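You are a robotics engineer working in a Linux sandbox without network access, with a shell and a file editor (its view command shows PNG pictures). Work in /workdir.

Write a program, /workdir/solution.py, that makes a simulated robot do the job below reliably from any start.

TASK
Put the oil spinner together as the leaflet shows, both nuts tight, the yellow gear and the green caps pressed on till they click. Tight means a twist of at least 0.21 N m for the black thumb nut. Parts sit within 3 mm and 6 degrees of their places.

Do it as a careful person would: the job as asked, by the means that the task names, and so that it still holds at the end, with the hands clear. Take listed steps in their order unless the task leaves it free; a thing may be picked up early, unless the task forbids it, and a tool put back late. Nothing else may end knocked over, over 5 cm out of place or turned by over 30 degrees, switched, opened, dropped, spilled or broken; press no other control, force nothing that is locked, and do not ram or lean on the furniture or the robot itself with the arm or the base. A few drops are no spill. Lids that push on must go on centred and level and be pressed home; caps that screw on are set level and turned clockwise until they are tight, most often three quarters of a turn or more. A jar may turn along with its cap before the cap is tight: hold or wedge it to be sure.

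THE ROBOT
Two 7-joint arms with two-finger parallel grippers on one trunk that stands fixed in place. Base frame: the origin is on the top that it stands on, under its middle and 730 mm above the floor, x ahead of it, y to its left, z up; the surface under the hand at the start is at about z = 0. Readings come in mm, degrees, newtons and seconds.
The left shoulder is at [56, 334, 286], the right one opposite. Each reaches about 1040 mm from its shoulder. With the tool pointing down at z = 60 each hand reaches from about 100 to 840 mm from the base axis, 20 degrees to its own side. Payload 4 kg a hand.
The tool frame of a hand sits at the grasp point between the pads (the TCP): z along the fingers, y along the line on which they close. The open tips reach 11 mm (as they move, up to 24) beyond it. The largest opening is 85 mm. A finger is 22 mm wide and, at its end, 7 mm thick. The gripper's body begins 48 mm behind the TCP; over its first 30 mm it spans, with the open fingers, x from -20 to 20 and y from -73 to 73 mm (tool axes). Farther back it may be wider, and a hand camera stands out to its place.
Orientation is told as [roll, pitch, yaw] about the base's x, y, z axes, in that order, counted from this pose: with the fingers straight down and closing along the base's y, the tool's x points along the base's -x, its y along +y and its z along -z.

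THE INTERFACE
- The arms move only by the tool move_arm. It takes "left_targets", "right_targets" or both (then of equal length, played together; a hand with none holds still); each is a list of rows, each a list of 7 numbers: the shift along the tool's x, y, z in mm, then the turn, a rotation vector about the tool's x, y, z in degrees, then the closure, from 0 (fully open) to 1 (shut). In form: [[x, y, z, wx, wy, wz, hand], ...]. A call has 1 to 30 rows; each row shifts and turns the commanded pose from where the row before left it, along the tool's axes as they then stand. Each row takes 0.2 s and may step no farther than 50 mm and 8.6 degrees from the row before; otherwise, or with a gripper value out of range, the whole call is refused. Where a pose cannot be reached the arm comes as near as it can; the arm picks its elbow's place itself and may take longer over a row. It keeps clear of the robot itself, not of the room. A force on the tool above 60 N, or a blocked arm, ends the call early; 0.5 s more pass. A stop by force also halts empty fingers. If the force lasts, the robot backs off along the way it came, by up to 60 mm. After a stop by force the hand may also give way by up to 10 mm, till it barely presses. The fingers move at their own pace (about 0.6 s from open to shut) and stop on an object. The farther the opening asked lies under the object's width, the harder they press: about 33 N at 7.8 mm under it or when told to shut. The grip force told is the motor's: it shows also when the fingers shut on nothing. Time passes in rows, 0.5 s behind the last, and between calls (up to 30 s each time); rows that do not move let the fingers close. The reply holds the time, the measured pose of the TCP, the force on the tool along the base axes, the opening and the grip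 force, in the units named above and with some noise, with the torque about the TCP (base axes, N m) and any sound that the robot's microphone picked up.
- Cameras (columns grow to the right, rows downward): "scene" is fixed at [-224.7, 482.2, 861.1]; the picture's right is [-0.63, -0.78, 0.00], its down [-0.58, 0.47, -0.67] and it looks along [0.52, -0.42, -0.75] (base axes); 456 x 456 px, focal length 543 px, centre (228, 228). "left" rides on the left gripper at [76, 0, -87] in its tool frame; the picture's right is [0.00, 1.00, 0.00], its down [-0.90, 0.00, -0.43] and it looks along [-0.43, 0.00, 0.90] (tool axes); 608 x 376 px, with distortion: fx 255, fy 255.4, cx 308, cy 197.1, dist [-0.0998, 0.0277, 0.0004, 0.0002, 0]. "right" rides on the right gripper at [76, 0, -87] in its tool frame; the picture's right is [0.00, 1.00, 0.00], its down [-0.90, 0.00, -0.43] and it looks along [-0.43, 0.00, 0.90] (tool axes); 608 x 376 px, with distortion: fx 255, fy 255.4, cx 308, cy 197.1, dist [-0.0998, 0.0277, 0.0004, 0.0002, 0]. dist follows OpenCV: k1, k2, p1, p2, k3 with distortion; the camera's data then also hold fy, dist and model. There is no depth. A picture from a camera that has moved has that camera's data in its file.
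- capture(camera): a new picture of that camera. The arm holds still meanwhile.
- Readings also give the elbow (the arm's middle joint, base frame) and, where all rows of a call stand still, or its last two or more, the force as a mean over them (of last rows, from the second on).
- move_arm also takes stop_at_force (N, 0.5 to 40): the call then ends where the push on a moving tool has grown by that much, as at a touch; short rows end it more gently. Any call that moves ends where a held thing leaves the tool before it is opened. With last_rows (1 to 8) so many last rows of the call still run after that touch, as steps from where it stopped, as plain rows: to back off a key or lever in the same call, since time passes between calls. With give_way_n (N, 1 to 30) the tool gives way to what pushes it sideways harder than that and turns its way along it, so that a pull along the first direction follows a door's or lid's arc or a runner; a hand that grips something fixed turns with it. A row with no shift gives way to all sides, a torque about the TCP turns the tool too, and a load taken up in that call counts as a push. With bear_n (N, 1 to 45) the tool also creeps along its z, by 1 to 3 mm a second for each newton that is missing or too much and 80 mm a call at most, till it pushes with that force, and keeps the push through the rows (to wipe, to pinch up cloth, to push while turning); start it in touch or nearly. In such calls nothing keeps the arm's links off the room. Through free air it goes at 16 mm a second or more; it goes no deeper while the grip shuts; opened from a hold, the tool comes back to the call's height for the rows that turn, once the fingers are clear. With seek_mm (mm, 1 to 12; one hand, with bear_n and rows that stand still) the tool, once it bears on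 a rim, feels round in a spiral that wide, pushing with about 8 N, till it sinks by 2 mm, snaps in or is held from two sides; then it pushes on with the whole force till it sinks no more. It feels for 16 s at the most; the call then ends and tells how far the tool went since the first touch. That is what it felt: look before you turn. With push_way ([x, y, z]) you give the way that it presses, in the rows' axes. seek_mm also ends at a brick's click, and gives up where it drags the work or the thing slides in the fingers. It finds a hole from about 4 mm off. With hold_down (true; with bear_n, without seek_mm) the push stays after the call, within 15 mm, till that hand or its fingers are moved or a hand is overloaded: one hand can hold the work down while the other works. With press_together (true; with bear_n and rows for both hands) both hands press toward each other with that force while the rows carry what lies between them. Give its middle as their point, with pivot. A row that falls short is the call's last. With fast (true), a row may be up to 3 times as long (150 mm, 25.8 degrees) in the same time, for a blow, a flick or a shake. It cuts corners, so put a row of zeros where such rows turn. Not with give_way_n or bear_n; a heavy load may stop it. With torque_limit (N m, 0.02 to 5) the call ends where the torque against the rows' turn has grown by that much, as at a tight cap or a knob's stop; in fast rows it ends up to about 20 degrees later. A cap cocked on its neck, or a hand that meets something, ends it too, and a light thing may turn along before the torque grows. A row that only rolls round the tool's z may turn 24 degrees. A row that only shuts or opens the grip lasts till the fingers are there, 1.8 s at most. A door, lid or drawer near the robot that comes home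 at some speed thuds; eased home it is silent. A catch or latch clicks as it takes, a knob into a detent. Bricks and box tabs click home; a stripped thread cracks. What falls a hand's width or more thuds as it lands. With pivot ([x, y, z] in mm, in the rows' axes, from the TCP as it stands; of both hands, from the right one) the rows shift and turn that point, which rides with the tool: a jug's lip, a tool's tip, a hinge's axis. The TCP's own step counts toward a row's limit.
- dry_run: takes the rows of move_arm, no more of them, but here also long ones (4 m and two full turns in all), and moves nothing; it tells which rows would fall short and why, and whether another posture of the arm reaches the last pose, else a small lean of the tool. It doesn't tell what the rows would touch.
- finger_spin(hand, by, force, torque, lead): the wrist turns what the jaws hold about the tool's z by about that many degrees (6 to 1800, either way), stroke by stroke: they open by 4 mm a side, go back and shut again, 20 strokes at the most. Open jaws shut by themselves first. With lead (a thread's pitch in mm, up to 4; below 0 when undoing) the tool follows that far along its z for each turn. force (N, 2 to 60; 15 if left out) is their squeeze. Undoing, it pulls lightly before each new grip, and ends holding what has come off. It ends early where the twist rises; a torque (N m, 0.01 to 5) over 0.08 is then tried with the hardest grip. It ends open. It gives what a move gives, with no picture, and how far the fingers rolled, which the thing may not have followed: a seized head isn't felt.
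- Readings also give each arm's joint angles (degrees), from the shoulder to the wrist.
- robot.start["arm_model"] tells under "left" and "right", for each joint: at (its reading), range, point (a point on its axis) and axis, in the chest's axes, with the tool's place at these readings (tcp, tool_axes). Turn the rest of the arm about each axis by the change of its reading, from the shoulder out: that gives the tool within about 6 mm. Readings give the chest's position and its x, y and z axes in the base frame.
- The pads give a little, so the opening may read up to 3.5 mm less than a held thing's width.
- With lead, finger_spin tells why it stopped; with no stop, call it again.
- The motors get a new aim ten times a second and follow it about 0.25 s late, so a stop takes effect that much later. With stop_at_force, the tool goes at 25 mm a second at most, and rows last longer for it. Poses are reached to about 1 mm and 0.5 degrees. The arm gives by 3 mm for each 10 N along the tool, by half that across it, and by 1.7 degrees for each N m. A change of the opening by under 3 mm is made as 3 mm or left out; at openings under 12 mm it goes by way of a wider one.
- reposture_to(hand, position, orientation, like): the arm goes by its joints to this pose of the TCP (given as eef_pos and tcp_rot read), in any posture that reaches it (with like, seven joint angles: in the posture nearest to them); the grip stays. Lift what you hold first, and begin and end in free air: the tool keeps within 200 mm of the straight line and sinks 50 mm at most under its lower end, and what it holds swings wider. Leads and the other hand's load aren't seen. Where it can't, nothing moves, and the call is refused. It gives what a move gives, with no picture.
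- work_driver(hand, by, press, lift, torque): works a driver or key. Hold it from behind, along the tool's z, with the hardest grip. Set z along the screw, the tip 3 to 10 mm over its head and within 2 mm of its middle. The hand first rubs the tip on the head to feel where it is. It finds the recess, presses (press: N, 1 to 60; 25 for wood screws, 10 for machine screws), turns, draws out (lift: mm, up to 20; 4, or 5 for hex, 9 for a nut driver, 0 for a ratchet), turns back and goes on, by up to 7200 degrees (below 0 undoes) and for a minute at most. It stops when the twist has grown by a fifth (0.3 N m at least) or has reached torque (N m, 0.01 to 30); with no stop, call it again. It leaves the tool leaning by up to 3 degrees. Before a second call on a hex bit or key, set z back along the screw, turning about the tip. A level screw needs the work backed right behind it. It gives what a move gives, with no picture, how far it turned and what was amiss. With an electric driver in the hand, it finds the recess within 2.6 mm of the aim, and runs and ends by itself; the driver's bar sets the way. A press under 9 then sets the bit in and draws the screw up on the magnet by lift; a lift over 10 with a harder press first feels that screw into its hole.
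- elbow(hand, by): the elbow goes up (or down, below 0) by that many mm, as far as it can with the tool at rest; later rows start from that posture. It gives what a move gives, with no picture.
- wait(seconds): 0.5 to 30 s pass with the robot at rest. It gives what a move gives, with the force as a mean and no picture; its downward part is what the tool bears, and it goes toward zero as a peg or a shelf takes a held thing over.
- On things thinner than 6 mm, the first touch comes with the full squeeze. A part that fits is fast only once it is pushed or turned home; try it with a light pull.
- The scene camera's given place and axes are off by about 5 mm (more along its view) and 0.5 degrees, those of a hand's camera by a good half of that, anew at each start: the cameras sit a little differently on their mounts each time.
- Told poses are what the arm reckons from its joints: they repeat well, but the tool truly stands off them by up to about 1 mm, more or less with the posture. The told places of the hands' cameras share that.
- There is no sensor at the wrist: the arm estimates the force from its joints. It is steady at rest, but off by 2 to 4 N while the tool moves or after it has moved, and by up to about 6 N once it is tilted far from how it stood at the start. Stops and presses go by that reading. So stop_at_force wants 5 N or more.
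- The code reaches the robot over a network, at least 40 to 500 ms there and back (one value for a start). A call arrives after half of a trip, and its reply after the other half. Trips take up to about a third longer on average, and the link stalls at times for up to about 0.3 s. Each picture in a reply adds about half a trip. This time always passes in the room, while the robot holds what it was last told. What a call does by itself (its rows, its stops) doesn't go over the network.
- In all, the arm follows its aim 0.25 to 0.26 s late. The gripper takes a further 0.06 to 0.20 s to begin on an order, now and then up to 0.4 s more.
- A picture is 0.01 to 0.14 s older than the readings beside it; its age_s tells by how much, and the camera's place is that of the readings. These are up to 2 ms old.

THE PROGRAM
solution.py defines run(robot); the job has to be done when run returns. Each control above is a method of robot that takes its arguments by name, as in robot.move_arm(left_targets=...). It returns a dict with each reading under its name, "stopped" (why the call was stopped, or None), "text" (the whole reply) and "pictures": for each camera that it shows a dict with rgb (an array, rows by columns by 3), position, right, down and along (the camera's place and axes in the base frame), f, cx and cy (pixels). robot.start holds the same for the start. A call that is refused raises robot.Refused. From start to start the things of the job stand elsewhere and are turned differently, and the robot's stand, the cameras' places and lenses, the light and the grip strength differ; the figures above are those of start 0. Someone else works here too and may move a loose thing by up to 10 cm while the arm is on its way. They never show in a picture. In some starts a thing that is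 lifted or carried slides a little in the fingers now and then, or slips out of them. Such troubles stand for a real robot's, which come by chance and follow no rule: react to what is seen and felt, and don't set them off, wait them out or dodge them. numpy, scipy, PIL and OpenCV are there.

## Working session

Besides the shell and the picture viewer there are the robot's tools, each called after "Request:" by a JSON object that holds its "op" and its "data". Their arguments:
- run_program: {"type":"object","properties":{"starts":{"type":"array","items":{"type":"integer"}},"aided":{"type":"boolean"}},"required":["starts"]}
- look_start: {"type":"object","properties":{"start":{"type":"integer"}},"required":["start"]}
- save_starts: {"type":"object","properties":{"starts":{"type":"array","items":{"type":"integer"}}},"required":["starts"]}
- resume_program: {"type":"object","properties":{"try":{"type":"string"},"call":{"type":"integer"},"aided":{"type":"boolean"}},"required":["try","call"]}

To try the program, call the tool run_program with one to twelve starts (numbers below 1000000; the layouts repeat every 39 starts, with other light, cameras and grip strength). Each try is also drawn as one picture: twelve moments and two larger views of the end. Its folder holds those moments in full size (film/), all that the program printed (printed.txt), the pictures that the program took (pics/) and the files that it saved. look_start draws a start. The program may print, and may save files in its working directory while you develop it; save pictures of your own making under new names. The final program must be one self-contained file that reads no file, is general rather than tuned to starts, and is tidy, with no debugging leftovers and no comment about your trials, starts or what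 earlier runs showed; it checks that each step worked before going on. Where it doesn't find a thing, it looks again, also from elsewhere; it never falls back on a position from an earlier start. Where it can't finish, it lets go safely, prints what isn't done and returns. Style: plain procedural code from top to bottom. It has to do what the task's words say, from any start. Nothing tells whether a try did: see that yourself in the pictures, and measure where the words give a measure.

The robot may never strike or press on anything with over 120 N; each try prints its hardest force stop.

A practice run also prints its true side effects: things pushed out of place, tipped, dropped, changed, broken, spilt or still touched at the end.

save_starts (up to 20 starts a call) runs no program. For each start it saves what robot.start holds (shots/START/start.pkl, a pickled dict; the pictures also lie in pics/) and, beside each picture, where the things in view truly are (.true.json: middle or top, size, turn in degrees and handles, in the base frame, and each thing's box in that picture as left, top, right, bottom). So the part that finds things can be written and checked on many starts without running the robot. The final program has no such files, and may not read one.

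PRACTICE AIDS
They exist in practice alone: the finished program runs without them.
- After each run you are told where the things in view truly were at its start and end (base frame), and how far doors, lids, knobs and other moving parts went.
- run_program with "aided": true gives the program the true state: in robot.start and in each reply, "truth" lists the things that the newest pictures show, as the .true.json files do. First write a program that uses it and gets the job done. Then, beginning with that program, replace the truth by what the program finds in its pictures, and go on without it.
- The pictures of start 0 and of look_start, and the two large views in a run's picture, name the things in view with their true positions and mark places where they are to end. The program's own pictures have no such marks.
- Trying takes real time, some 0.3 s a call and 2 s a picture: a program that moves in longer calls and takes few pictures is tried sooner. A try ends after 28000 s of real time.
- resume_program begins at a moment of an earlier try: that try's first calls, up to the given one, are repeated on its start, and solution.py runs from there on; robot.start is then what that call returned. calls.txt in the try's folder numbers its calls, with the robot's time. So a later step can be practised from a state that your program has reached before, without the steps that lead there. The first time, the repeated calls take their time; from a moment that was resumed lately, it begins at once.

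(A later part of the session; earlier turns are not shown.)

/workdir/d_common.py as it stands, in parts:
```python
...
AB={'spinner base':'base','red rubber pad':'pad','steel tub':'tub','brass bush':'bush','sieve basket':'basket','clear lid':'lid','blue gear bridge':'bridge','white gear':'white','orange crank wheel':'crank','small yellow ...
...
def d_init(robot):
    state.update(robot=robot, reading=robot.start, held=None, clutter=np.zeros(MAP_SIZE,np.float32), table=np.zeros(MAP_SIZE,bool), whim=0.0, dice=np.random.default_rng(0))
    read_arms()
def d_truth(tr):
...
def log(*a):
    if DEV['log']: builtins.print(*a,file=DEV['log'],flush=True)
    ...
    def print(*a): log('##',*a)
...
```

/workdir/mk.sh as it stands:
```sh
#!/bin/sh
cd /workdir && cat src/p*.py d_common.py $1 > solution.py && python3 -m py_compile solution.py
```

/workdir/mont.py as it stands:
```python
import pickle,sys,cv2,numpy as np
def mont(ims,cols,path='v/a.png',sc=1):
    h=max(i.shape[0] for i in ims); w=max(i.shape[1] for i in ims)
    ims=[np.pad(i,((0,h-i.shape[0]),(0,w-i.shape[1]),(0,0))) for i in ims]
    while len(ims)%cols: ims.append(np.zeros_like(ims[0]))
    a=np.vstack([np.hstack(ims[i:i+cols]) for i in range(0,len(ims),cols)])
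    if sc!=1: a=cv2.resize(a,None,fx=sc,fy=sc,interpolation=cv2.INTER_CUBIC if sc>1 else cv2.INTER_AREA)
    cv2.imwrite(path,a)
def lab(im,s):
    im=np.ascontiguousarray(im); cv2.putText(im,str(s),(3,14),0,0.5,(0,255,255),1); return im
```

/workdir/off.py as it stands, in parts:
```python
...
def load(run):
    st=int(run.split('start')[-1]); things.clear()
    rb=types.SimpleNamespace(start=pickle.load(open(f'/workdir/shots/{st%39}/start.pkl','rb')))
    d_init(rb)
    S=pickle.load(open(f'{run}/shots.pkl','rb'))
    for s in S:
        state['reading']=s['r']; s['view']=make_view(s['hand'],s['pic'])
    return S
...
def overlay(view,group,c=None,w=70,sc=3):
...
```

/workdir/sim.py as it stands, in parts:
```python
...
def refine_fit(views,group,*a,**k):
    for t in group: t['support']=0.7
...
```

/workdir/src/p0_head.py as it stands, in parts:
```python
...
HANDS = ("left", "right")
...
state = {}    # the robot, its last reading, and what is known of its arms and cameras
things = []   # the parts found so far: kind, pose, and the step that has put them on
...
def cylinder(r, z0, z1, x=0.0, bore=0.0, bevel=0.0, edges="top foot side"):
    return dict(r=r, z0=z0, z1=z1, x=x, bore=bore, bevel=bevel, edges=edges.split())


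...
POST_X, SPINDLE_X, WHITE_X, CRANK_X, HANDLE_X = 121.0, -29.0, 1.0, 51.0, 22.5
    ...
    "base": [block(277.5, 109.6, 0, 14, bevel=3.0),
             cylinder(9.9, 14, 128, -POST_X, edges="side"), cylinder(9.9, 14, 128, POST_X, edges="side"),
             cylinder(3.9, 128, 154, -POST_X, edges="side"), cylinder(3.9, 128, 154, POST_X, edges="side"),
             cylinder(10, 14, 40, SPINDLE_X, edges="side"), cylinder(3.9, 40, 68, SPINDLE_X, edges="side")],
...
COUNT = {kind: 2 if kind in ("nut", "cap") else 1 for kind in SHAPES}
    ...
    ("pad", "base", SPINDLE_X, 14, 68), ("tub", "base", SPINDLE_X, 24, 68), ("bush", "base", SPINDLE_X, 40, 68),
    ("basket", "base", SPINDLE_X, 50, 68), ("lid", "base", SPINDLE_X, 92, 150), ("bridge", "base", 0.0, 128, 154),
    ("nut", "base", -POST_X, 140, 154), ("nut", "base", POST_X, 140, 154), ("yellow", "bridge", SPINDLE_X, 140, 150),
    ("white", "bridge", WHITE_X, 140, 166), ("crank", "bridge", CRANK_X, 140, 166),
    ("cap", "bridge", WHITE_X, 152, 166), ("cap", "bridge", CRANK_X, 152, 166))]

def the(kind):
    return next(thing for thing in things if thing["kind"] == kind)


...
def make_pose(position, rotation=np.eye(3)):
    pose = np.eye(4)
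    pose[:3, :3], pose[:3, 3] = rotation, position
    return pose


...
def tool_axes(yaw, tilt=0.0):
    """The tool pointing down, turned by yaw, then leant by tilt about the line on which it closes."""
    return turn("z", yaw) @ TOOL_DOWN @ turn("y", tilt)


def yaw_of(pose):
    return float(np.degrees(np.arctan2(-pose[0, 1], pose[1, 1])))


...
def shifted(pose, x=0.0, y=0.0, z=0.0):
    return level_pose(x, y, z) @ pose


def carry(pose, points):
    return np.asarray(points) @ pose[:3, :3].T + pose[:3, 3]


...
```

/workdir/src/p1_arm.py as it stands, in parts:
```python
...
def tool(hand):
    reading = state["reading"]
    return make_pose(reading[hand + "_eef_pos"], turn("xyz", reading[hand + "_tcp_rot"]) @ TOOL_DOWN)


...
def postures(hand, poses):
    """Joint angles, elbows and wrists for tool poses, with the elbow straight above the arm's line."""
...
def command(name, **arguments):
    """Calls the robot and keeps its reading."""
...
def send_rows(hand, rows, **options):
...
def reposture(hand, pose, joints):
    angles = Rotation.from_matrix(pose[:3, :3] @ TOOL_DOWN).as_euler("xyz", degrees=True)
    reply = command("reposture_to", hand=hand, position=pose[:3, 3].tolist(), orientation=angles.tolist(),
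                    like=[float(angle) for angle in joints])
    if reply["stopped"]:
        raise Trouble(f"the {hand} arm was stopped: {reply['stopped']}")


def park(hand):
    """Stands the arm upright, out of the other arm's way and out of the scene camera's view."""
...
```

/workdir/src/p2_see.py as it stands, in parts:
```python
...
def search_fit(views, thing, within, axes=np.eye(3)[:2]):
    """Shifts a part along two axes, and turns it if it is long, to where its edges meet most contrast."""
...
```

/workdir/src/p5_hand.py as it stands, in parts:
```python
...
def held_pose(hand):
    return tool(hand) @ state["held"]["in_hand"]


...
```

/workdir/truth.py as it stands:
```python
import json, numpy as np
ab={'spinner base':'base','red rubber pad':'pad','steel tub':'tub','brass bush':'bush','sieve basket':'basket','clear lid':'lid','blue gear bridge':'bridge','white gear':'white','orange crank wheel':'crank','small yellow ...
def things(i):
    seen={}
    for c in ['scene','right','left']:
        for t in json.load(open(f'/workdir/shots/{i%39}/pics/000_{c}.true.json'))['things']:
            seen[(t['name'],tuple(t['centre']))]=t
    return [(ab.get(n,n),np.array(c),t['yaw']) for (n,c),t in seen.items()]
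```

```bash
cd /workdir && export OMP_NUM_THREADS=1 OPENBLAS_NUM_THREADS=1; (python3 sim.py $(seq 1 2 38) > v/s1.txt 2>&1 &) ; python3 sim.py $(seq 2 2 38) > v/s2.txt 2>&1; sleep 20; sort -n v/s1.txt v/s2.txt | sed -E 's/ [a-z]+:[lr][0-4] / . /g; s/ [a-z]+:[lr][0-4] / . /g'
```

```text
1 6s | . . . . . . . . . . . . cap:l2
2 7s bridge:r4>(468,84) | . . . . . . . . . . . . cap:r2
3 8s bridge:r2>(252,-108) | . . bush:l9/t20>(156,60) . . . . nut:l9/t20>(300,492) . . . . . . cap:r2
4 8s bridge:r4>(156,-60) | . . . . . . . . . . . . cap:l2
5 9s bridge:l4>(252,84) nut:l14/t30>(420,444) | pad:r4/t8 . . . . . . . . . . cap:l9/t20>(228,564) . cap:l3
6 7s | . . . . . bridge:r8 . . . white:r9/t20>(348,-420) . . . cap:l2
7 6s | pad:r5/t8 . . . . bridge:r6 . . . . . . cap:l3
8 6s | . . . . . bridge:r9 . . . . . . cap:l2
9 1s FAIL there is no free spot for the gear bridge
10 7s bridge:r2>(396,60) | . . . . . . . . . . . . cap:l3
11 8s bridge:l2>(444,252) | pad:r9/t20>(156,252) pad:r4/t8 . bush:l5/t8 . . . . . yellow:r1>(180,108) . . crank:l3/t8 . cap:l2
12 1s | FAIL there is no free spot for the red pad
13 7s | pad:l16/t30>(204,300) . . . . . . . . . . . FAIL no hand can take the green cap
14 8s bridge:r1>(372,252) | . . bush:r9/t20>(156,-60) . . . . . . . . crank:l4/t8 cap:l5 cap:r3
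15 8s | . . . . . bridge:l18>(444,-12) . . . . . . . cap:l2
16 8s bridge:l2>(252,-204) | . . . . . . nut:l9 nut:l8/t20>(420,372) . . . . . cap:l2
17 5s | pad:l5/t8 . . . . . . . . white:l13/t30 FAIL the left hand has no way to [ 146. -434.   78.]
18 8s | . . bush:r11/t20>(396,-156) . . . . . . . . . cap:l7/t10>(324,-228) . cap:l2
19 8s bridge:r1>(156,-60) | . . . . . . . . . . . . cap:l2
20 1s FAIL there is no free spot for the gear bridge
21 10s bridge:r9>(324,60) | . . . . . . . . . . . cap:l4/t10>(156,-108) . cap:l2
22 1s FAIL there is no free spot for the gear bridge
23 11s bridge:l4>(324,12) | pad:r5/t10>(180,-60) . . . . . . . . yellow:l7/t10>(276,-12) . . crank:r5/t10>(156,-36) . . cap:r2
24 9s bridge:r2>(420,132) | . . . . . . nut:r1>(156,84) . . . . . . cap:l3
25 6s | . . . . . . . . . . . . cap:l2
26 7s bridge:r1>(468,156) | pad:r4/t8 . NO-bush . . . . nut:l9 . . . . cap:r3
27 8s bridge:r9>(420,36) | . . . . . . . NO-nut . . . . cap:l2
28 5s bush:l9/t20>(372,-60) bridge:l8>(348,276) | pad:r13/t30 FAIL the right hand has no way to [ -37. -253.   75.]
29 8s | pad:l4/t8 . . . . . . . . . . . cap:r2
30 10s bridge:r9>(348,252) | . . . . . . . . . white:r4/t10>(156,-60) . . . cap:r2
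31 8s bridge:r2>(420,108) | . . . . . . . . . . . . cap:r2
32 7s | pad:l5/t8 . . . . . . . . . crank:r1>(324,228) . . cap:l2
33 8s bridge:r2>(444,84) | . . . . . . . . yellow:l8/t20>(156,-84) . white:l4/t8 . cap:r5 cap:r3
34 8s bridge:r4>(420,84) | . . . . . . . . . white:l4/t8 . . cap:l2
35 7s | . . . . . . . . . . . . cap:l2
36 8s bridge:r4>(372,300) | . . . . . . nut:r5/t10>(180,300) . . . . . . cap:l5
37 5s | pad:l9/t20>(180,-324) pad:l3/t8 . . . . FAIL no hand can take the gear bridge
38 7s | . . . . . . . . . white:l4/t8 . . cap:r5
```

```bash
cd /workdir && awk '/STEP bridge/{f=1} f' runs/013_start0/log.txt | grep -v -e set_fingers/take -e settle | cut -c1-420 | head -90; grep -e '##' -e TROUBLE -e refound runs/013_start0/log.txt
```

```text
== STEP bridge
163 t289 follow/travel r [369.3, -280.8, 320.0] F [-1.1, 0.6, 2.0] op 85.1 0.1  ["right joints allow a turn about the tool's z of: [180.0, -160.0]"]
166 t302 follow/travel l [130.8, -133.7, 75.6] F [-0.3, 0.5, 1.7] op 85.1 0.1  ["left joints allow a turn about the tool's z of: [220.0, -220.0]"]
167 t303 raise_elbow/follow l [131.0, -133.8, 75.7] F [-0.6, -0.2, 1.2] op 85.1 0.2  ['left hand out of reach, approached as far as the arm can: row 1']
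171 t308 lower/take l [133.7, -132.3, 29.7] F [-0.2, -1.1, 1.4] op 45.9 0.0  ["left joints allow a turn about the tool's z of: [220.0, -150.0]"]
175 t312 follow/rise l [133.0, -131.7, 55.8] F [-1.3, -0.9, -3.6] op 32.0 27.3 z=30.1 ["left joints allow a turn about the tool's z of: [220.0, -170.0]"]
     true-believed bridge [ 0.3 -0.1  0.1] tilt 0
177 t316 follow/travel l [312.0, 23.5, 186.8] F [-0.1, 0.5, -0.7] op 32.0 27.1 z=161.3 ["left joints allow a turn about the tool's z of: [210.0, -280.0]"]
     true-believed bridge [0.4 0.6 2.3] tilt 1
184 t326 lower/slide_on l [312.7, 24.6, 148.1] F [-1.1, 0.2, 0.1] op 32.0 27.7 z=122.9 ["left joints allow a turn about the tool's z of: [200.0, -280.0]"]
185 t327 set_fingers/let_go l [312.8, 24.9, 147.1] F [-1.4, 0.2, 1.6] op 44.6 0.0 z=121.9 ["left joints allow a turn about the tool's z of: [200.0, -280.0]"]
186 t328 follow/rise l [312.9, 25.0, 173.1] F [-1.7, -0.1, -1.0] op 44.6 0.0  ["left joints allow a turn about the tool's z of: [210.0, -280.0]"]
187 t329 follow/rise l [312.9, 25.0, 203.4] F [-0.8, 0.0, -1.7] op 44.6 0.1  ["left joints allow a turn about the tool's z of: [210.0, -280.0]"]
188 t331 set_fingers/check_seated l [313.0, 25.0, 203.3] F [-0.8, 0.0, -1.7] op 84.8 0.0  ["left joints allow a turn about the tool's z of: [210.0, -280.0]"]
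## bridge seated? 0.56 [ 0.  -2.1 -4.2]
== STEP nut
190 t334 follow/travel l [370.0, 280.5, 320.5] F [-1.2, -1.4, 0.6] op 84.8 0.0  ["left joints allow a turn about the tool's z of: [130.0, -210.0]"]
193 t346 follow/travel r [150.4, 177.1, 78.9] F [0.3, 0.3, 1.6] op 85.1 0.1  ["right joints allow a turn about the tool's z of: [210.0, -220.0]"]
194 t348 raise_elbow/follow r [150.8, 176.8, 78.5] F [-0.1, 0.7, 0.1] op 85.1 0.0  ['right hand out of reach, approached as far as the arm can: row 1']
198 t353 lower/take r [152.3, 176.7, 31.8] F [-0.3, -1.1, 1.1] op 44.6 0.1  ["right joints allow a turn about the tool's z of: [160.0, -210.0]"]
202 t357 follow/rise r [152.1, 176.9, 57.8] F [-1.1, 0.7, 0.5] op 28.7 32.4 z=30.0 ["right joints allow a turn about the tool's z of: [160.0, -220.0]"]
     true-believed nut [ 0.2 -0.1  0. ] tilt 1
204 t361 follow/travel r [311.1, 147.6, 189.1] F [-1.3, -1.7, -0.5] op 28.7 32.4 z=162.0 ["right joints allow a turn about the tool's z of: [210.0, -210.0]"]
     true-believed nut [ 0.4 -0.3  1. ] tilt 1
211 t367 lower/screw_on r [308.3, 142.9, 181.4] F [1.0, 1.1, 3.5] op 28.7 31.8 z=154.3 ["right joints allow a turn about the tool's z of: [220.0, -220.0]", "stopped in row 8 (right hand): the force on the tool changed by as much as was asked; the commanded pose now lies on the row's line, as far along as the tool got"]
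212 t389 screw_on/do_step r [308.0, 143.5, 178.8] F [-0.6, 1.1, 1.5] op 0.0 25.4 z=151.7 ['heard: thud', 'fingers rolled: 200.0', 'strokes: 2', 'stopped: the grip shut on nothing']
     true-believed nut [-105.7  -61.8  151.7] tilt 0
214 t391 screw_on/do_step r [308.0, 143.5, 178.8] F [-0.7, 1.1, 1.5] op 0.0 25.6 z=151.7 ['fingers rolled: 0.0', 'strokes: 0', 'stopped: the jaws are shut, and hold nothing']
     true-believed nut [-105.7  -61.8  151.7] tilt 0
216 t393 screw_on/do_step r [308.0, 143.5, 178.8] F [-0.7, 1.1, 1.5] op 0.0 25.1 z=151.7 ['fingers rolled: 0.0', 'strokes: 0', 'stopped: the jaws are shut, and hold nothing']
     true-believed nut [-105.7  -61.8  151.7] tilt 0
218 t395 follow/rise r [307.7, 143.3, 203.5] F [0.7, 0.8, 0.5] op 0.0 25.7  ["right joints allow a turn about the tool's z of: [190.0, -230.0]"]
219 t396 follow/rise r [307.7, 143.1, 208.2] F [0.4, 1.1, 1.3] op 0.0 25.5  ["right joints allow a turn about the tool's z of: [190.0, -230.0]"]
220 t397 set_fingers/check_seated r [307.7, 143.1, 208.1] F [0.5, 1.1, 1.3] op 85.1 0.0  ["right joints allow a turn about the tool's z of: [190.0, -230.0]"]
## nut seated? 0.22 [-0.1  0.6 -0.2]
== STEP nut
222 t399 follow/travel r [452.5, 196.0, 79.0] F [1.3, -0.7, 4.0] op 85.1 0.1  ["right joints allow a turn about the tool's z of: [200.0, -190.0]"]
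226 t404 lower/take r [450.5, 195.5, 32.8] F [1.8, 0.3, 1.5] op 43.9 0.0  ["right joints allow a turn about the tool's z of: [200.0, -200.0]"]
231 t408 follow/rise r [450.2, 195.5, 58.6] F [-1.0, 2.5, 1.7] op 28.7 28.9 z=30.5 ["right joints allow a turn about the tool's z of: [200.0, -200.0]"]
     true-believed nut [-0.1 -0.3 -0.5] tilt 2
233 t413 follow/travel r [318.5, -99.2, 189.0] F [0.7, 2.1, 1.6] op 28.7 29.2 z=162.5 ["right joints allow a turn about the tool's z of: [260.0, -250.0]"]
     true-believed nut [0.6 0.3 1.5] tilt 2
239 t420 lower/screw_on r [315.1, -97.0, 168.9] F [-0.1, 1.3, 2.6] op 28.4 28.3 z=143.0 ["right joints allow a turn about the tool's z of: [260.0, -250.0]", "stopped in row 14 (right hand): the force on the tool changed by as much as was asked; the commanded pose now lies on the row's line, as far along as the tool got"]
240 t487 screw_on/do_step r [314.2, -96.9, 165.4] F [0.7, -0.4, 1.2] op 42.9 0.1 z=139.5 ['fingers rolled: 960.0', 'strokes: 6']
     true-believed nut [-0.6  0.5  1.5] tilt 0
242 t547 screw_on/do_step r [315.1, -96.9, 162.5] F [0.6, 1.7, 0.9] op 41.9 0.0 z=136.6 ['fingers rolled: 720.0', 'strokes: 5']
     true-believed nut [-0.   0.3  0.6] tilt 0
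244 t602 screw_on/do_step r [314.7, -97.1, 159.3] F [-0.5, 0.7, 0.8] op 41.9 0.1 z=133.4 ['fingers rolled: 508.0', 'strokes: 5', 'stopped: the twist at the wrist rose to the torque asked for']
     true-believed nut [-0.4 -0.2 -0.6] tilt 0
246 t603 follow/rise r [314.1, -96.9, 185.1] F [-1.1, 0.1, 1.6] op 41.9 0.2  ["right joints allow a turn about the tool's z of: [100.0, -330.0]"]
247 t604 follow/rise r [314.3, -97.2, 203.4] F [-0.7, 0.6, -0.1] op 41.9 0.0  ["right joints allow a turn about the tool's z of: [100.0, -330.0]"]
248 t605 set_fingers/check_seated r [314.5, -97.1, 203.1] F [-0.7, 0.4, -0.2] op 85.1 0.1  ["right joints allow a turn about the tool's z of: [100.0, -330.0]"]
## nut seated? 0.58 [-0.7 -2.3 -1.4]
== STEP yellow
250 t608 follow/travel r [376.3, -44.3, 182.6] F [0.7, -1.2, 1.8] op 85.1 0.0  ["right joints allow a turn about the tool's z of: [170.0, -300.0]"]
251 t609 raise_elbow/follow r [376.3, -44.3, 183.0] F [0.5, -0.3, 1.7] op 85.1 0.1  ['right hand out of reach, approached as far as the arm can: row 1']
252 t612 follow/travel r [432.5, 9.1, 132.1] F [-0.4, -2.2, 0.6] op 85.1 0.0  ["right joints allow a turn about the tool's z of: [250.0, -200.0]"]
253 t615 follow/travel r [488.7, 60.9, 90.3] F [-0.4, 0.2, 2.6] op 85.1 0.1  ["right joints allow a turn about the tool's z of: [320.0, -100.0]"]
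254 t616 raise_elbow/follow r [488.5, 60.9, 90.7] F [-0.1, 0.2, 3.0] op 85.1 0.1  ['right hand out of reach, approached as far as the arm can: row 1']
255 t617 follow/travel r [492.8, 63.0, 77.7] F [-0.7, -1.2, 0.5] op 85.1 0.1  ["right joints allow a turn about the tool's z of: [330.0, -90.0]"]
259 t622 lower/take r [490.6, 62.5, 31.7] F [1.2, 1.4, 2.0] op 36.3 0.1  ["right joints allow a turn about the tool's z of: [330.0, -100.0]"]
264 t626 follow/rise r [491.4, 62.6, 58.0] F [-0.6, -0.1, -0.1] op 22.4 28.7 z=30.6 ["right joints allow a turn about the tool's z of: [330.0, -90.0]"]
     true-believed yellow [-0.5  0.5 -0.4] tilt 0
266 t631 follow/travel r [309.9, 51.6, 184.4] F [0.9, 0.4, 1.9] op 22.4 29.2 z=157.4 ["right joints allow a turn about the tool's z of: [250.0, -210.0]"]
     true-believed yellow [0.8 0.9 0.3] tilt 1
273 t639 lower/slide_on r [312.1, 51.3, 164.8] F [-2.5, 1.4, 1.4] op 22.4 29.0 z=137.7 ["right joints allow a turn about the tool's z of: [250.0, -210.0]", "stopped in row 15 (right hand): the force on the tool changed by as much as was asked; the commanded pose now lies on the row's line, as far along as the tool got"]
274 t642 press_on/do_step r [312.7, 53.2, 158.1] F [-5.0, -1.6, 28.7] op 22.4 29.2 z=131.0 ["right joints allow a turn about the tool's z of: [250.0, -210.0]", 'heard: snap']
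275 t644 set_fingers/let_go r [312.7, 52.9, 158.1] F [-1.0, 0.4, 0.4] op 34.3 0.1 z=131.0 ["right joints allow a turn about the tool's z of: [250.0, -210.0]"]
276 t645 follow/rise r [312.5, 50.3, 168.1] F [2.1, -0.4, 1.0] op 34.3 0.1  ["right joints allow a turn about the tool's z of: [250.0, -210.0]"]
TROUBLE the right hand did not arrive (out of reach)
277 t648 follow/rise r [311.4, 51.1, 267.7] F [-1.3, 0.3, 0.5] op 34.3 0.1  ["right joints allow a turn about the tool's z of: [250.0, -210.0]"]
== STEP yellow
TROUBLE no hand can take the yellow gear
279 t651 follow/rise r [311.0, 50.3, 367.4] F [-0.3, 0.8, 0.2] op 34.3 0.1  ["right joints allow a turn about the tool's z of: [240.0, -160.0]"]
== STEP yellow
TROUBLE no hand can take the yellow gear
281 t654 follow/rise r [310.3, 50.2, 467.8] F [0.9, -0.1, 0.3] op 34.3 0.1  ["right joints allow a turn about the tool's z of: [220.0, -160.0]"]
== STEP white
283 t658 follow/travel r [140.5, 56.2, 74.5] F [-0.9, 0.0, 2.4] op 85.1 0.1  ["right joints allow a turn about the tool's z of: [180.0, -240.0]"]
TROUBLE the white gear is not where it was
285 t661 follow/rise r [140.4, 55.7, 175.2] F [-0.2, -2.0, 0.2] op 85.1 0.1  ["right joints allow a turn about the tool's z of: [220.0, -240.0]"]
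refound white [140.  57.] [90.0, 46.0, 6.0] 0.21782881859904302
== STEP white
287 t663 follow/travel r [95.0, 56.6, 76.6] F [-0.6, 1.5, 0.2] op 85.1 0.0  ["right joints allow a turn about the tool's z of: [120.0, -250.0]"]
290 t667 lower/take r [95.0, 56.2, 30.4] F [-0.2, -1.0, 2.4] op 48.5 0.1  ["right joints allow a turn about the tool's z of: [120.0, -250.0]"]
296 t673 follow/rise r [94.4, 56.9, 58.1] F [-2.3, -2.0, 0.6] op 33.3 31.8 z=30.0 ["right joints allow a turn about the tool's z of: [120.0, -250.0]"]
     true-believed white [-0.  -0.3 -0. ] tilt 0
298 t675 follow/travel r [153.1, 48.7, 51.8] F [0.1, 0.0, -0.3] op 33.3 32.8 z=24.4 ["right joints allow a turn about the tool's z of: [90.0, -210.0]"]
299 t679 lower/set_down r [153.4, 48.7, 27.8] F [-1.3, 1.4, 0.8] op 33.3 32.5 z=0.4 ["right joints allow a turn about the tool's z of: [90.0, -200.0]", "stopped in row 15 (right hand): the force on the tool changed by as much as was asked; the commanded pose now lies on the row's line, as far along as the tool got"]
300 t680 set_fingers/let_go r [153.4, 48.7, 27.8] F [-1.0, 1.4, 0.2] op 46.5 0.0 z=0.4 ["right joints allow a turn about the tool's z of: [90.0, -200.0]"]
## pad seated? 0.72 [ 0.5 -0.3 -0.2]
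## tub seated? 0.58 [-0.1 -0.5 -0.5]
## bush seated? 0.66 [ 0.7 -0.2  0.1]
## basket seated? 0.86 [ 0.6 -0.2 -0.5]
## lid seated? 0.81 [0.4 1.5 0.1]
## bridge seated? 0.56 [ 0.  -2.1 -4.2]
## nut seated? 0.22 [-0.1  0.6 -0.2]
## nut seated? 0.58 [-0.7 -2.3 -1.4]
TROUBLE the right hand did not arrive (out of reach)
TROUBLE no hand can take the yellow gear
TROUBLE no hand can take the yellow gear
TROUBLE the white gear is not where it was
refound white [140.  57.] [90.0, 46.0, 6.0] 0.21782881859904302
TROUBLE the right hand did not arrive (out of reach)
## white seated? 0.26 [-1.5  1.  -0.3]
## crank seated? 0.68 [ 0.2 -0.2 -4.3]
TROUBLE the right hand did not arrive (out of reach)
TROUBLE the green cap is not where it was
refound cap [313.83120159  37.37826882] [349.0, 52.0, 110.0] 0.36681554829344065
TROUBLE no hand can take the green cap
TROUBLE no hand can take the green cap
TROUBLE no hand can take the green cap
```

View /workdir/runs/013_start0/film.png

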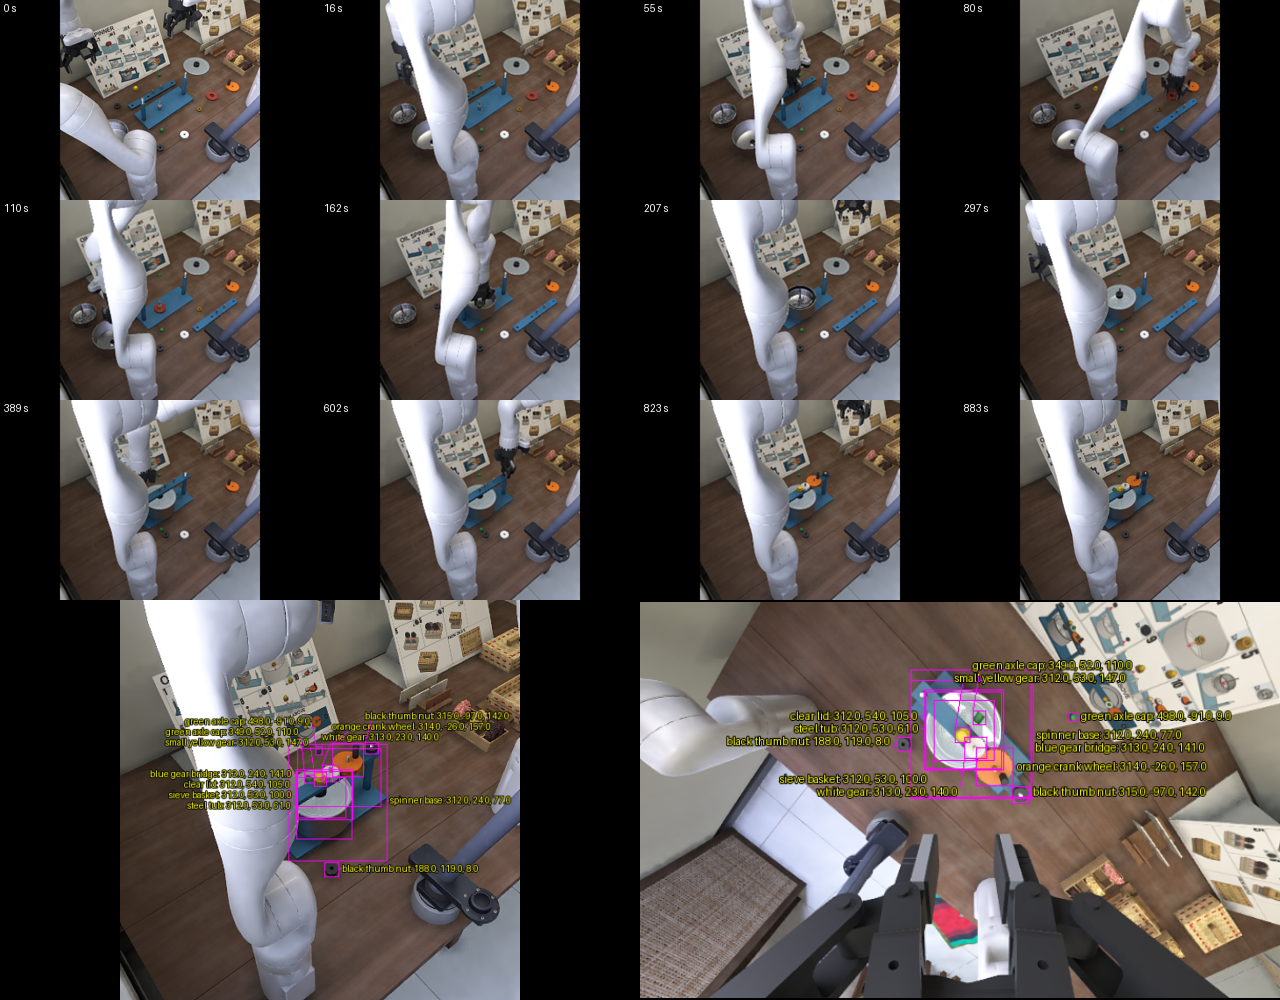

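```bash
cd /workdir && sed -E 's/"(left|right) joints allow[^"]*",? ?//; s/the force on the tool changed by as much.*//' runs/013_start0/log.txt > v/l.txt; awk '$1>=176 && $1<=184 || $1>=204 && $1<=211 || $1>=233 && $1<=239' v/l.txt | cut -c1-200; awk '$1==300{f=1} f' v/l.txt | grep -v -e set_fingers/take -e follow/travel -e follow/settle -e raise_elbow| cut -c1-330 | head -64
```

```text
177 t316 follow/travel l [312.0, 23.5, 186.8] F [-0.1, 0.5, -0.7] op 32.0 27.1 z=161.3 []
179 t317 follow/settle l [312.0, 25.6, 188.1] F [-0.3, 0.3, -2.1] op 32.0 27.8 z=162.9 []
180 t318 follow/settle l [312.8, 26.2, 186.3] F [-0.5, 0.3, -1.5] op 32.0 27.5 z=161.1 []
181 t318 follow/settle l [313.6, 25.8, 187.8] F [-0.4, 0.8, -2.0] op 32.0 27.6 z=162.6 []
182 t319 follow/settle l [312.3, 25.3, 187.7] F [0.0, 0.2, -1.8] op 32.0 27.7 z=162.5 []
183 t320 follow/settle l [312.9, 24.4, 185.9] F [-0.2, 0.2, -2.3] op 32.0 27.6 z=160.7 []
184 t326 lower/slide_on l [312.7, 24.6, 148.1] F [-1.1, 0.2, 0.1] op 32.0 27.7 z=122.9 []
204 t361 follow/travel r [311.1, 147.6, 189.1] F [-1.3, -1.7, -0.5] op 28.7 32.4 z=162.0 []
206 t362 follow/settle r [308.2, 142.6, 189.4] F [-1.5, -0.6, 0.6] op 28.7 32.2 z=162.4 []
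207 t362 follow/settle r [308.0, 141.9, 188.7] F [-0.4, -0.8, 0.6] op 28.7 32.5 z=161.6 []
208 t363 follow/settle r [309.0, 142.6, 190.1] F [0.8, -1.8, 0.1] op 28.7 31.9 z=163.1 []
209 t364 follow/settle r [308.8, 141.6, 188.9] F [0.9, 0.2, -0.1] op 28.7 32.0 z=161.9 []
210 t365 follow/settle r [307.5, 142.1, 188.4] F [0.8, 1.3, 1.3] op 28.7 32.4 z=161.3 []
211 t367 lower/screw_on r [308.3, 142.9, 181.4] F [1.0, 1.1, 3.5] op 28.7 31.8 z=154.3 ["stopped in row 8 (right hand): 
233 t413 follow/travel r [318.5, -99.2, 189.0] F [0.7, 2.1, 1.6] op 28.7 29.2 z=162.5 []
235 t414 follow/settle r [314.6, -95.4, 187.9] F [-1.3, 1.0, 2.2] op 28.7 28.9 z=162.0 []
236 t415 follow/settle r [315.5, -97.4, 187.8] F [-0.8, 0.0, 3.1] op 28.7 28.9 z=161.9 []
237 t416 follow/settle r [314.4, -96.1, 187.7] F [-1.1, -1.1, 1.6] op 28.7 28.9 z=161.8 []
238 t417 follow/settle r [314.6, -96.3, 188.7] F [-0.8, -0.1, 1.6] op 28.7 29.0 z=162.8 []
239 t420 lower/screw_on r [315.1, -97.0, 168.9] F [-0.1, 1.3, 2.6] op 28.4 28.3 z=143.0 ["stopped in row 14 (right hand): 
300 t680 set_fingers/let_go r [153.4, 48.7, 27.8] F [-1.0, 1.4, 0.2] op 46.5 0.0 z=0.4 []
301 t681 follow/rise r [152.9, 48.2, 53.1] F [-1.5, 0.0, -0.4] op 46.5 0.1  []
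305 t690 lower/take r [157.0, 36.5, 29.2] F [-1.5, 1.3, 1.2] op 48.5 0.0  []
312 t696 follow/rise r [156.5, 36.1, 56.2] F [0.4, -0.5, 1.2] op 33.3 32.4 z=30.2 []
     true-believed white [ 1.  -0.4  0.2] tilt 0
     true-believed white [0.8 1.3 1.2] tilt 0
319 t706 lower/slide_on r [312.8, 21.7, 182.9] F [0.1, 1.6, 0.2] op 33.3 32.3 z=157.3 ["stopped in row 14 (right hand): 
320 t726 slide_on/do_step r [311.5, 23.2, 159.9] F [1.1, -6.1, 10.8] op 33.3 32.3 z=134.3 ['the right tool went since the first touch: [-1.0, 1.2, -0.1]']
321 t728 set_fingers/let_go r [311.6, 22.4, 159.5] F [-1.2, 0.3, 1.0] op 46.5 0.1 z=133.9 []
322 t729 follow/rise r [308.2, 25.8, 180.9] F [0.0, 1.4, -0.8] op 46.5 0.1  []
TROUBLE the right hand did not arrive (out of reach)
323 t731 follow/rise r [308.9, 26.4, 281.4] F [-1.2, -0.1, -0.5] op 46.5 0.0  []
== STEP white
328 t737 lower/take r [311.6, 23.5, 162.9] F [-0.9, -0.3, 2.2] op 48.5 0.0  []
331 t740 follow/rise r [311.5, 22.5, 189.6] F [0.1, -1.7, -0.6] op 34.3 26.8 z=163.9 []
     true-believed white [ 0.8  0.3 -0.1] tilt 0
     true-believed white [0.3 0.8 0.5] tilt 1
340 t749 lower/slide_on r [312.7, 19.2, 185.8] F [-0.8, -0.4, 0.8] op 34.3 26.4 z=160.7 ["stopped in row 13 (right hand): 
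341 t755 slide_on/do_step r [312.2, 22.5, 159.6] F [0.1, 1.8, 0.4] op 34.3 26.0 z=134.5 ['the right tool went since the first touch: [-0.7, 3.2, -26.1]', 'stopped in row 2 (right hand): it sank and bears again, or is held from two sides; the commanded pose is now the measured one']
342 t756 set_fingers/let_go r [312.2, 22.4, 159.5] F [0.1, 1.1, -0.5] op 46.5 0.1 z=134.4 []
343 t757 follow/rise r [312.0, 22.5, 184.4] F [-0.5, -0.4, 1.8] op 46.5 0.1  []
344 t758 follow/rise r [312.2, 22.1, 216.4] F [0.6, 1.7, 1.1] op 46.5 0.0  []
345 t759 set_fingers/check_seated r [312.3, 22.3, 216.5] F [0.6, 1.8, 1.1] op 85.1 0.0  []
## white seated? 0.26 [-1.5  1.  -0.3]
== STEP crank
354 t784 lower/take l [200.9, -327.4, 24.2] F [0.5, 1.3, 2.3] op 75.9 0.1  []
361 t791 follow/rise l [200.4, -327.0, 49.8] F [0.0, 0.0, -0.6] op 62.4 28.0 z=29.1 []
     true-believed crank [-0.4 -0.2  0.1] tilt 0
     true-believed crank [ 0.4  0.6 -0.2] tilt 0
370 t808 lower/slide_on l [313.9, -25.7, 154.3] F [0.9, -2.1, 3.6] op 62.4 27.7 z=134.3 []
371 t808 set_fingers/let_go l [313.5, -25.1, 153.6] F [-0.1, -1.0, 1.6] op 74.2 0.1 z=133.6 []
372 t810 follow/rise l [313.9, -24.7, 178.9] F [0.1, -0.6, -0.9] op 74.2 0.0  []
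373 t811 follow/rise l [313.6, -24.8, 215.6] F [-2.4, -0.5, -0.8] op 74.2 0.1  []
374 t812 set_fingers/check_seated l [313.6, -24.8, 215.8] F [-2.1, -0.3, -0.6] op 85.1 0.1  []
## crank seated? 0.68 [ 0.2 -0.2 -4.3]
== STEP cap
383 t832 lower/take r [220.0, 116.6, 32.3] F [1.9, -1.1, 1.5] op 29.7 0.1  []
388 t837 follow/rise r [219.6, 117.0, 59.3] F [-0.1, -0.3, 2.1] op 15.2 23.0 z=30.7 []
     true-believed cap [ 0.3  1.1 -0.3] tilt 0
     true-believed cap [ 0.7 -0.4 -0.6] tilt 1
398 t850 lower/slide_on r [315.0, 27.4, 188.2] F [-0.5, -0.5, 2.5] op 15.2 23.6 z=160.2 ["stopped in row 13 (right hand): 
399 t853 press_on/do_step r [317.7, 31.5, 181.4] F [-1.3, -0.9, 31.0] op 15.5 22.9 z=153.4 []
400 t855 set_fingers/let_go r [317.5, 31.6, 181.9] F [-1.3, 0.7, 1.0] op 28.4 0.1 z=153.9 []
401 t856 follow/rise r [314.2, 27.6, 189.5] F [-1.0, -0.4, 1.3] op 28.4 0.1  []
TROUBLE the right hand did not arrive (out of reach)
402 t859 follow/rise r [314.7, 28.2, 290.7] F [1.2, -0.2, 0.4] op 28.4 0.2  []
== STEP cap
408 t866 lower/take r [314.6, 36.5, 186.6] F [1.0, 0.2, 1.6] op 30.0 0.0  []
415 t872 set_fingers/let_go r [313.2, 35.7, 182.3] F [1.3, 1.3, 3.0] op 28.1 0.1 z=151.2 []
416 t873 follow/rise r [313.3, 36.0, 207.9] F [0.4, -0.6, 0.6] op 28.1 0.1  []
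TROUBLE the green cap is not where it was
417 t875 follow/rise r [313.9, 36.1, 308.4] F [-0.5, 0.5, 1.8] op 28.1 0.0  []
refound cap [313.83120159  37.37826882] [349.0, 52.0, 110.0] 0.36681554829344065
== STEP cap
TROUBLE no hand can take the green cap
419 t878 follow/rise r [313.3, 36.6, 407.1] F [-1.1, -1.0, 1.2] op 28.1 0.1  []
== STEP cap
TROUBLE no hand can take the green cap
421 t881 follow/rise r [314.3, 37.1, 507.2] F [-0.2, 0.3, 0.6] op 28.1 0.0  []
== STEP cap
TROUBLE no hand can take the green cap
423 t883 follow/rise r [313.7, 36.5, 519.0] F [0.2, 1.6, 1.2] op 28.1 0.1  ['right hand out of reach, approached as far as the arm can: row 2 (row 2: joint 6 at its end (1 is at the shoulder); short by 9.0 mm and 0.0 degrees)', ]
```

```bash
cd /workdir && cat > x2.py <<'E'
def run(robot):
    d_init(robot); d_truth(robot.start['truth']); DEV['log']=open('log.txt','w')
    park('right'); h='left'
    g=make_pose([330,230,260],tool_axes(170)); reposture(h,g,postures(h,g[None])[0][0]); aim=g.copy()
    def go(tag,d,n=1,w=0):
        nonlocal aim
        d=np.array(d,float); send_rows(h,[[*(d/n@aim[:3,:3]),0,0,0]]*n); aim=shifted(aim,*d)
        e=[(tool(h)[:3,3]-aim[:3,3]).round(1)]
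        for i in range(w):
            command('wait',seconds=1.0); e.append((tool(h)[:3,3]-aim[:3,3]).round(1))
        log(tag,d,*e,Rotation.from_matrix(tool(h)[:3,:3]@aim[:3,:3].T).as_rotvec(degrees=True).round(2))
    go('zero',[0,0,0],1,3)
    for s in (0.4,-0.4):
        for i in range(5): go('x',[s,0,0],1,1)
    for s in (0.4,-0.4):
        for i in range(5): go('y',[0,s,0],1,1)
    for s in (2,-2,5,-5): go('x',[s,0,0],1,3)
    for s in (2,-2,5,-5): go('y',[0,s,0],1,3)
    for i in range(4): go('z',[0,0,-6],4,1)
    for d in ([0.5,0,-6],[-1,0,-6],[0,0.5,-6],[0,-1,-6],[0,0,-6]): go('z',d,4,1)
E
./mk.sh x2.py
```

```text
(no output)
```

Request:
{"op": "run_program", "data": {"starts": [0], "aided": true}}

```text
start 0: the program ran to its end; ended at 137 s after 97 calls; force stops 0; side effects: none; picture: runs/014_start0/film.png
truly, at the start (base frame, mm): spinner base middle [312.0, 24.0, 77.0], turned -89.0 degrees; red rubber pad middle [222.0, -201.0, 5.0], turned 47.0 degrees; steel tub middle [297.0, 314.0, 37.0], turned 72.0 degrees; brass bush middle [200.0, -94.0, 5.0], turned -28.0 degrees; sieve basket middle [486.0, 345.0, 50.0], turned 106.0 degrees; clear lid middle [431.0, -299.0, 13.0], turned 8.0 degrees; blue gear bridge middle [409.0, 18.0, 19.0], turned -90.0 degrees; white gear middle [140.0, 57.0, 6.0], turned -161.0 degrees; orange crank wheel middle [200.0, -327.0, 23.0], turned 20.0 degrees; small yellow gear middle [492.0, 63.0, 12.0], turned -114.0 degrees; black thumb nut middle [153.0, 178.0, 8.0], turned -109.0 degrees; black thumb nut middle [452.0, 196.0, 8.0], turned -67.0 degrees; green axle cap middle [218.0, 117.0, 9.0], turned -2.0 degrees; green axle cap middle [498.0, -91.0, 9.0], turned 94.0 degrees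; leaflet middle [634.0, 10.0, 133.0], turned -90.0 degrees
truly, at the end (base frame, mm): spinner base middle [312.0, 24.0, 77.0], turned -89.0 degrees; red rubber pad middle [222.0, -201.0, 5.0], turned 47.0 degrees; steel tub middle [297.0, 314.0, 37.0], turned 72.0 degrees; brass bush middle [200.0, -94.0, 5.0], turned -28.0 degrees; sieve basket middle [486.0, 345.0, 50.0], turned 106.0 degrees; clear lid middle [431.0, -299.0, 13.0], turned 8.0 degrees; blue gear bridge middle [409.0, 18.0, 19.0], turned -90.0 degrees; white gear middle [140.0, 57.0, 6.0], turned -161.0 degrees; orange crank wheel middle [200.0, -327.0, 23.0], turned 20.0 degrees; small yellow gear middle [492.0, 63.0, 12.0], turned -114.0 degrees; black thumb nut middle [153.0, 178.0, 8.0], turned -109.0 degrees; black thumb nut middle [452.0, 196.0, 8.0], turned -67.0 degrees; green axle cap middle [218.0, 117.0, 9.0], turned -2.0 degrees; green axle cap middle [498.0, -91.0, 9.0], turned 94.0 degrees; leaflet middle [634.0, 10.0, 133.0], turned -90.0 degrees
```

```bash
cd /workdir && cat runs/014_start0/log.txt
```

```text
zero [0. 0. 0.] [ 0.  -0.2  0.2] [ 0.  -0.2  0.3] [ 0.  -0.3  0.3] [ 0.  -0.2  0.3] [-0.18  0.13  0.  ]
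x [0.4 0.  0. ] [-0.4 -0.2  0.3] [-0.4 -0.2  0.3] [-0.18  0.13  0.  ]
x [0.4 0.  0. ] [0.7 0.1 0.2] [0.6 0.1 0.2] [-0.18  0.13  0.  ]
x [0.4 0.  0. ] [0.2 0.1 0.1] [0.2 0.1 0.1] [-0.18  0.13  0.  ]
x [0.4 0.  0. ] [-0.2  0.1  0.1] [-0.2  0.1  0.1] [-0.18  0.13  0.  ]
x [0.4 0.  0. ] [0.8 0.3 0.1] [0.  0.1 0.2] [-0.18  0.13  0.  ]
x [-0.4  0.   0. ] [0.4 0.1 0.2] [0.4 0.1 0.2] [-0.18  0.13  0.  ]
x [-0.4  0.   0. ] [0.5 0.3 0.1] [0.3 0.3 0. ] [-0.18  0.13  0.  ]
x [-0.4  0.   0. ] [ 0.2 -0.3  0.1] [ 0.  -0.4  0.1] [-0.18  0.13  0.  ]
x [-0.4  0.   0. ] [-0.2  0.4 -0.1] [-0.2  0.3 -0.1] [-0.18  0.13  0.  ]
x [-0.4  0.   0. ] [ 0.2  0.3 -0.1] [ 0.2  0.3 -0.1] [-0.18  0.13  0.  ]
y [0.  0.4 0. ] [ 0.2 -0.1 -0.1] [ 0.2 -0.1 -0.1] [-0.18  0.13  0.  ]
y [0.  0.4 0. ] [ 0.2 -0.5 -0.1] [ 0.2 -0.5 -0.1] [-0.18  0.13  0.  ]
y [0.  0.4 0. ] [-0.1  0.3  0. ] [-0.1  0.2  0.1] [-0.18  0.13  0.  ]
y [0.  0.4 0. ] [-0.1 -0.2  0.1] [-0.1 -0.2  0.1] [-0.18  0.13  0.  ]
y [0.  0.4 0. ] [-0.1 -0.6  0.1] [-0.1 -0.6  0.1] [-0.18  0.13  0.  ]
y [ 0.  -0.4  0. ] [-0.1 -0.2  0.1] [-0.1 -0.2  0.1] [-0.18  0.13  0.  ]
y [ 0.  -0.4  0. ] [-0.1  0.2  0.1] [-0.1  0.2  0.1] [-0.18  0.13  0.  ]
y [ 0.  -0.4  0. ] [-0.1  0.6  0.1] [-0.1  0.6  0.1] [-0.18  0.13  0.  ]
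y [ 0.  -0.4  0. ] [ 0.1 -0.3 -0.1] [ 0.1 -0.2 -0.1] [-0.18  0.13  0.  ]
y [ 0.  -0.4  0. ] [ 0.1  0.2 -0.1] [ 0.1  0.2 -0.1] [-0.18  0.13  0.  ]
x [2. 0. 0.] [ 0.2  0.1 -0.1] [ 0.   0.1 -0.1] [ 0.   0.1 -0.1] [ 0.   0.1 -0.1] [-0.18  0.13  0.  ]
x [-2.  0.  0.] [ 0.3  0.  -0.1] [ 0.4  0.1 -0.1] [ 0.4  0.  -0.1] [ 0.4  0.1 -0.1] [-0.18  0.13  0.  ]
x [5. 0. 0.] [ 0.1 -0.1 -0.1] [-0.1 -0.1 -0.2] [-0.1 -0.1 -0.2] [-0.1 -0.1 -0.2] [-0.18  0.13  0.  ]
x [-5.  0.  0.] [ 0.4  0.2 -0.2] [ 0.7  0.2 -0.3] [ 0.7  0.2 -0.2] [ 0.7  0.2 -0.2] [-0.18  0.13  0.  ]
y [0. 2. 0.] [ 0.4 -0.3 -0.2] [ 0.4 -0.4 -0.2] [ 0.4 -0.4 -0.2] [ 0.4 -0.4 -0.2] [-0.18  0.13  0.  ]
y [ 0. -2.  0.] [ 0.3 -0.1 -0.4] [ 0.3  0.  -0.4] [ 0.3  0.  -0.5] [ 0.3  0.  -0.4] [-0.18  0.13  0.  ]
y [0. 5. 0.] [ 0.1  0.4 -0.6] [ 0.1  0.3 -0.6] [ 0.1  0.3 -0.6] [ 0.1  0.3 -0.6] [-0.18  0.13  0.  ]
y [ 0. -5.  0.] [-0.3  0.  -0.5] [-0.3  0.2 -0.5] [-0.3  0.2 -0.5] [-0.3  0.2 -0.5] [-0.18  0.13  0.  ]
z [ 0.  0. -6.] [ 0.4  0.  -0.5] [ 0.4  0.  -0.2] [-0.18  0.13  0.  ]
z [ 0.  0. -6.] [ 0.1  0.  -0.3] [ 0.3 -0.1  0. ] [-0.18  0.13  0.  ]
z [ 0.  0. -6.] [0.1 0.  0. ] [ 0.2 -0.1  0. ] [-0.18  0.13  0.  ]
z [ 0.  0. -6.] [0.1 0.1 0.1] [0.1 0.1 0.2] [-0.18  0.13  0.  ]
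z [ 0.5  0.  -6. ] [-0.6  0.1  0.1] [-0.5  0.1  0.3] [-0.18  0.13  0.  ]
z [-1.  0. -6.] [0.6 0.4 0.1] [0.5 0.3 0. ] [-0.18  0.13  0.  ]
z [ 0.   0.5 -6. ] [ 0.2 -0.1  0. ] [ 0.2 -0.1  0.1] [-0.18  0.13  0.  ]
z [ 0. -1. -6.] [0.1 0.6 0.3] [0.1 0.6 0.4] [-0.18  0.13  0.  ]
z [ 0.  0. -6.] [-0.2  0.4 -0.3] [0.  0.3 0. ] [-0.18  0.13  0.  ]
```

```bash
cd /workdir && python3 - <<'E'
p=open('src/p0_head.py').read()
p=p.replace("cylinder(9.9, 14, 128,","cylinder(9.9, 14, 122,").replace("cylinder(3.9, 128, 154,","cylinder(3.9, 122, 154,")
p=p.replace('''("bridge", "base", 0.0, 128, 154),
    ("nut", "base", -POST_X, 140, 154), ("nut", "base", POST_X, 140, 154), ("yellow", "bridge", SPINDLE_X, 140, 150),
    ("white", "bridge", WHITE_X, 140, 166), ("crank", "bridge", CRANK_X, 140, 166),
    ("cap", "bridge", WHITE_X, 152, 166), ("cap", "bridge", CRANK_X, 152, 166))]''','''("bridge", "base", 0.0, 122, 154),
    ("nut", "base", -POST_X, 134, 154), ("nut", "base", POST_X, 134, 154), ("yellow", "bridge", SPINDLE_X, 135, 150),
    ("white", "bridge", WHITE_X, 134, 160), ("crank", "bridge", CRANK_X, 134, 160),
    ("cap", "bridge", WHITE_X, 147, 160), ("cap", "bridge", CRANK_X, 147, 160))]''')
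open('src/p0_head.py','w').write(p)
p=open('off.py').read()
p+='''
def restore(s):
    things[:]=pickle.loads(pickle.dumps(s['things'])); state['reading']=s['r']
    for h in HANDS: state[h]['mount']=s['mounts'][h]
    state['held']=None
    if s['held']:
        state['held']=t=min((t for t in things if t['kind']==s['held'] and 'in_hand' in t and not t['step']),key=lambda t:0 if COUNT[t['kind']]==1 else -t['pose'][2,3]); t['pose']=held_pose(s['hand'])
def true_of(s,kind): return [(t['centre'],t['foot_top_z'],t['yaw'],t['tilt']) for t in s['truth'] if AB.get(t['name'])==kind]
'''
open('off.py','w').write(p)
E
cat > t1.py <<'E'
exec(open('off.py').read())
S=load('runs/013_start0'); ims=[]
print(true_of(S[-1],'yellow'),true_of(S[-1],'nut'),true_of(S[-1],'white'),true_of(S[-1],'crank'),true_of(S[-1],'bridge'))
for s in S:
    if s['tag']=='bring_over':
        restore(s); v=s['view']
        for t in things:
            if t['step'] and t['pose'][2,3]>125: t['pose'][2,3]-=6
        b=the('base'); p0=b['pose'].copy(); search_fit([v],b,5); refine_fit([v],[b])
        print(s['n'],s['hand'],s['held'],'base',b['pose'][:2,3],round(yaw_of(b['pose']),2),round(b['support'],2),'studs',carry(b['pose'],[[-121,0,0],[121,0,0]])[:,:2].ravel(),end=' ')
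        g=[b]
        if the('bridge')['step']:
            c=the('bridge'); search_fit([v],c,5); refine_fit([v],[c]); g.append(c)
            print('bridge',c['pose'][:2,3],round(yaw_of(c['pose']),2),round(c['support'],2),end='')
        print()
        if s['n'] in(178,205,234,267) or s['held']=='cap' or s['held']=='crank': ims.append(overlay(v,g+[state['held']],c=np.array([304,188]),w=300,sc=1)[112:488])
mont(ims,2)
E
python3 t1.py
```

```text
[([312.0, 53.0, 147.0], [135.0, 158.0], 168.0, 0)] [([188.0, 119.0, 8.0], [0.0, 16.0], -67.0, 0), ([315.0, -97.0, 142.0], [134.0, 150.0], -90.0, 0)] [([313.0, 23.0, 140.0], [134.0, 146.0], -105.0, 0)] [([314.0, -26.0, 157.0], [134.0, 180.0], -88.0, 0)] [([313.0, 24.0, 141.0], [122.0, 160.0], -89.0, 0)]
51 left pad base [312.74  24.46] -88.56 0.69 studs [309.69 145.42 315.79 -96.5 ] 
73 left tub base [312.73  24.99] -88.46 0.65 studs [309.47 145.94 315.99 -95.97] 
94 left bush base [312.44  24.59] -88.48 0.65 studs [309.23 145.54 315.65 -96.37] 
114 left basket base [312.32  24.8 ] -88.37 0.58 studs [308.89 145.75 315.76 -96.15] 
152 right lid base [312.25  23.15] -88.12 0.71 studs [308.28 144.08 316.21 -97.79] 
178 left bridge base [313.23  25.81] -88.84 0.55 studs [310.77 146.78 315.68 -95.17] 
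205 right nut base [313.41  21.41] -87.72 0.62 studs [308.6  142.31 318.21 -99.49] bridge [312.29  23.78] -88.84 0.65
234 right nut base [311.19  24.78] -88.26 0.69 studs [307.52 145.72 314.86 -96.17] bridge [311.17  23.94] -88.66 0.71
267 right yellow base [311.64  23.77] -88.4 0.7 studs [308.26 144.73 315.03 -97.18] bridge [312.16  23.55] -88.49 0.77
315 right white base [310.28  22.75] -88.98 0.66 studs [308.13 143.73 312.43 -98.23] bridge [312.17  23.37] -88.67 0.74
334 right white base [310.26  22.39] -88.99 0.68 studs [308.13 143.37 312.38 -98.6 ] bridge [312.16  14.88] -88.71 0.61
367 left crank base [314.19  25.47] -89.29 0.6 studs [312.69 146.46 315.69 -95.52] bridge [313.65  24.71] -88.85 0.56
392 right cap base [309.83  23.45] -88.75 0.68 studs [307.18 144.42 312.48 -97.52] bridge [312.15  24.19] -88.39 0.64
```

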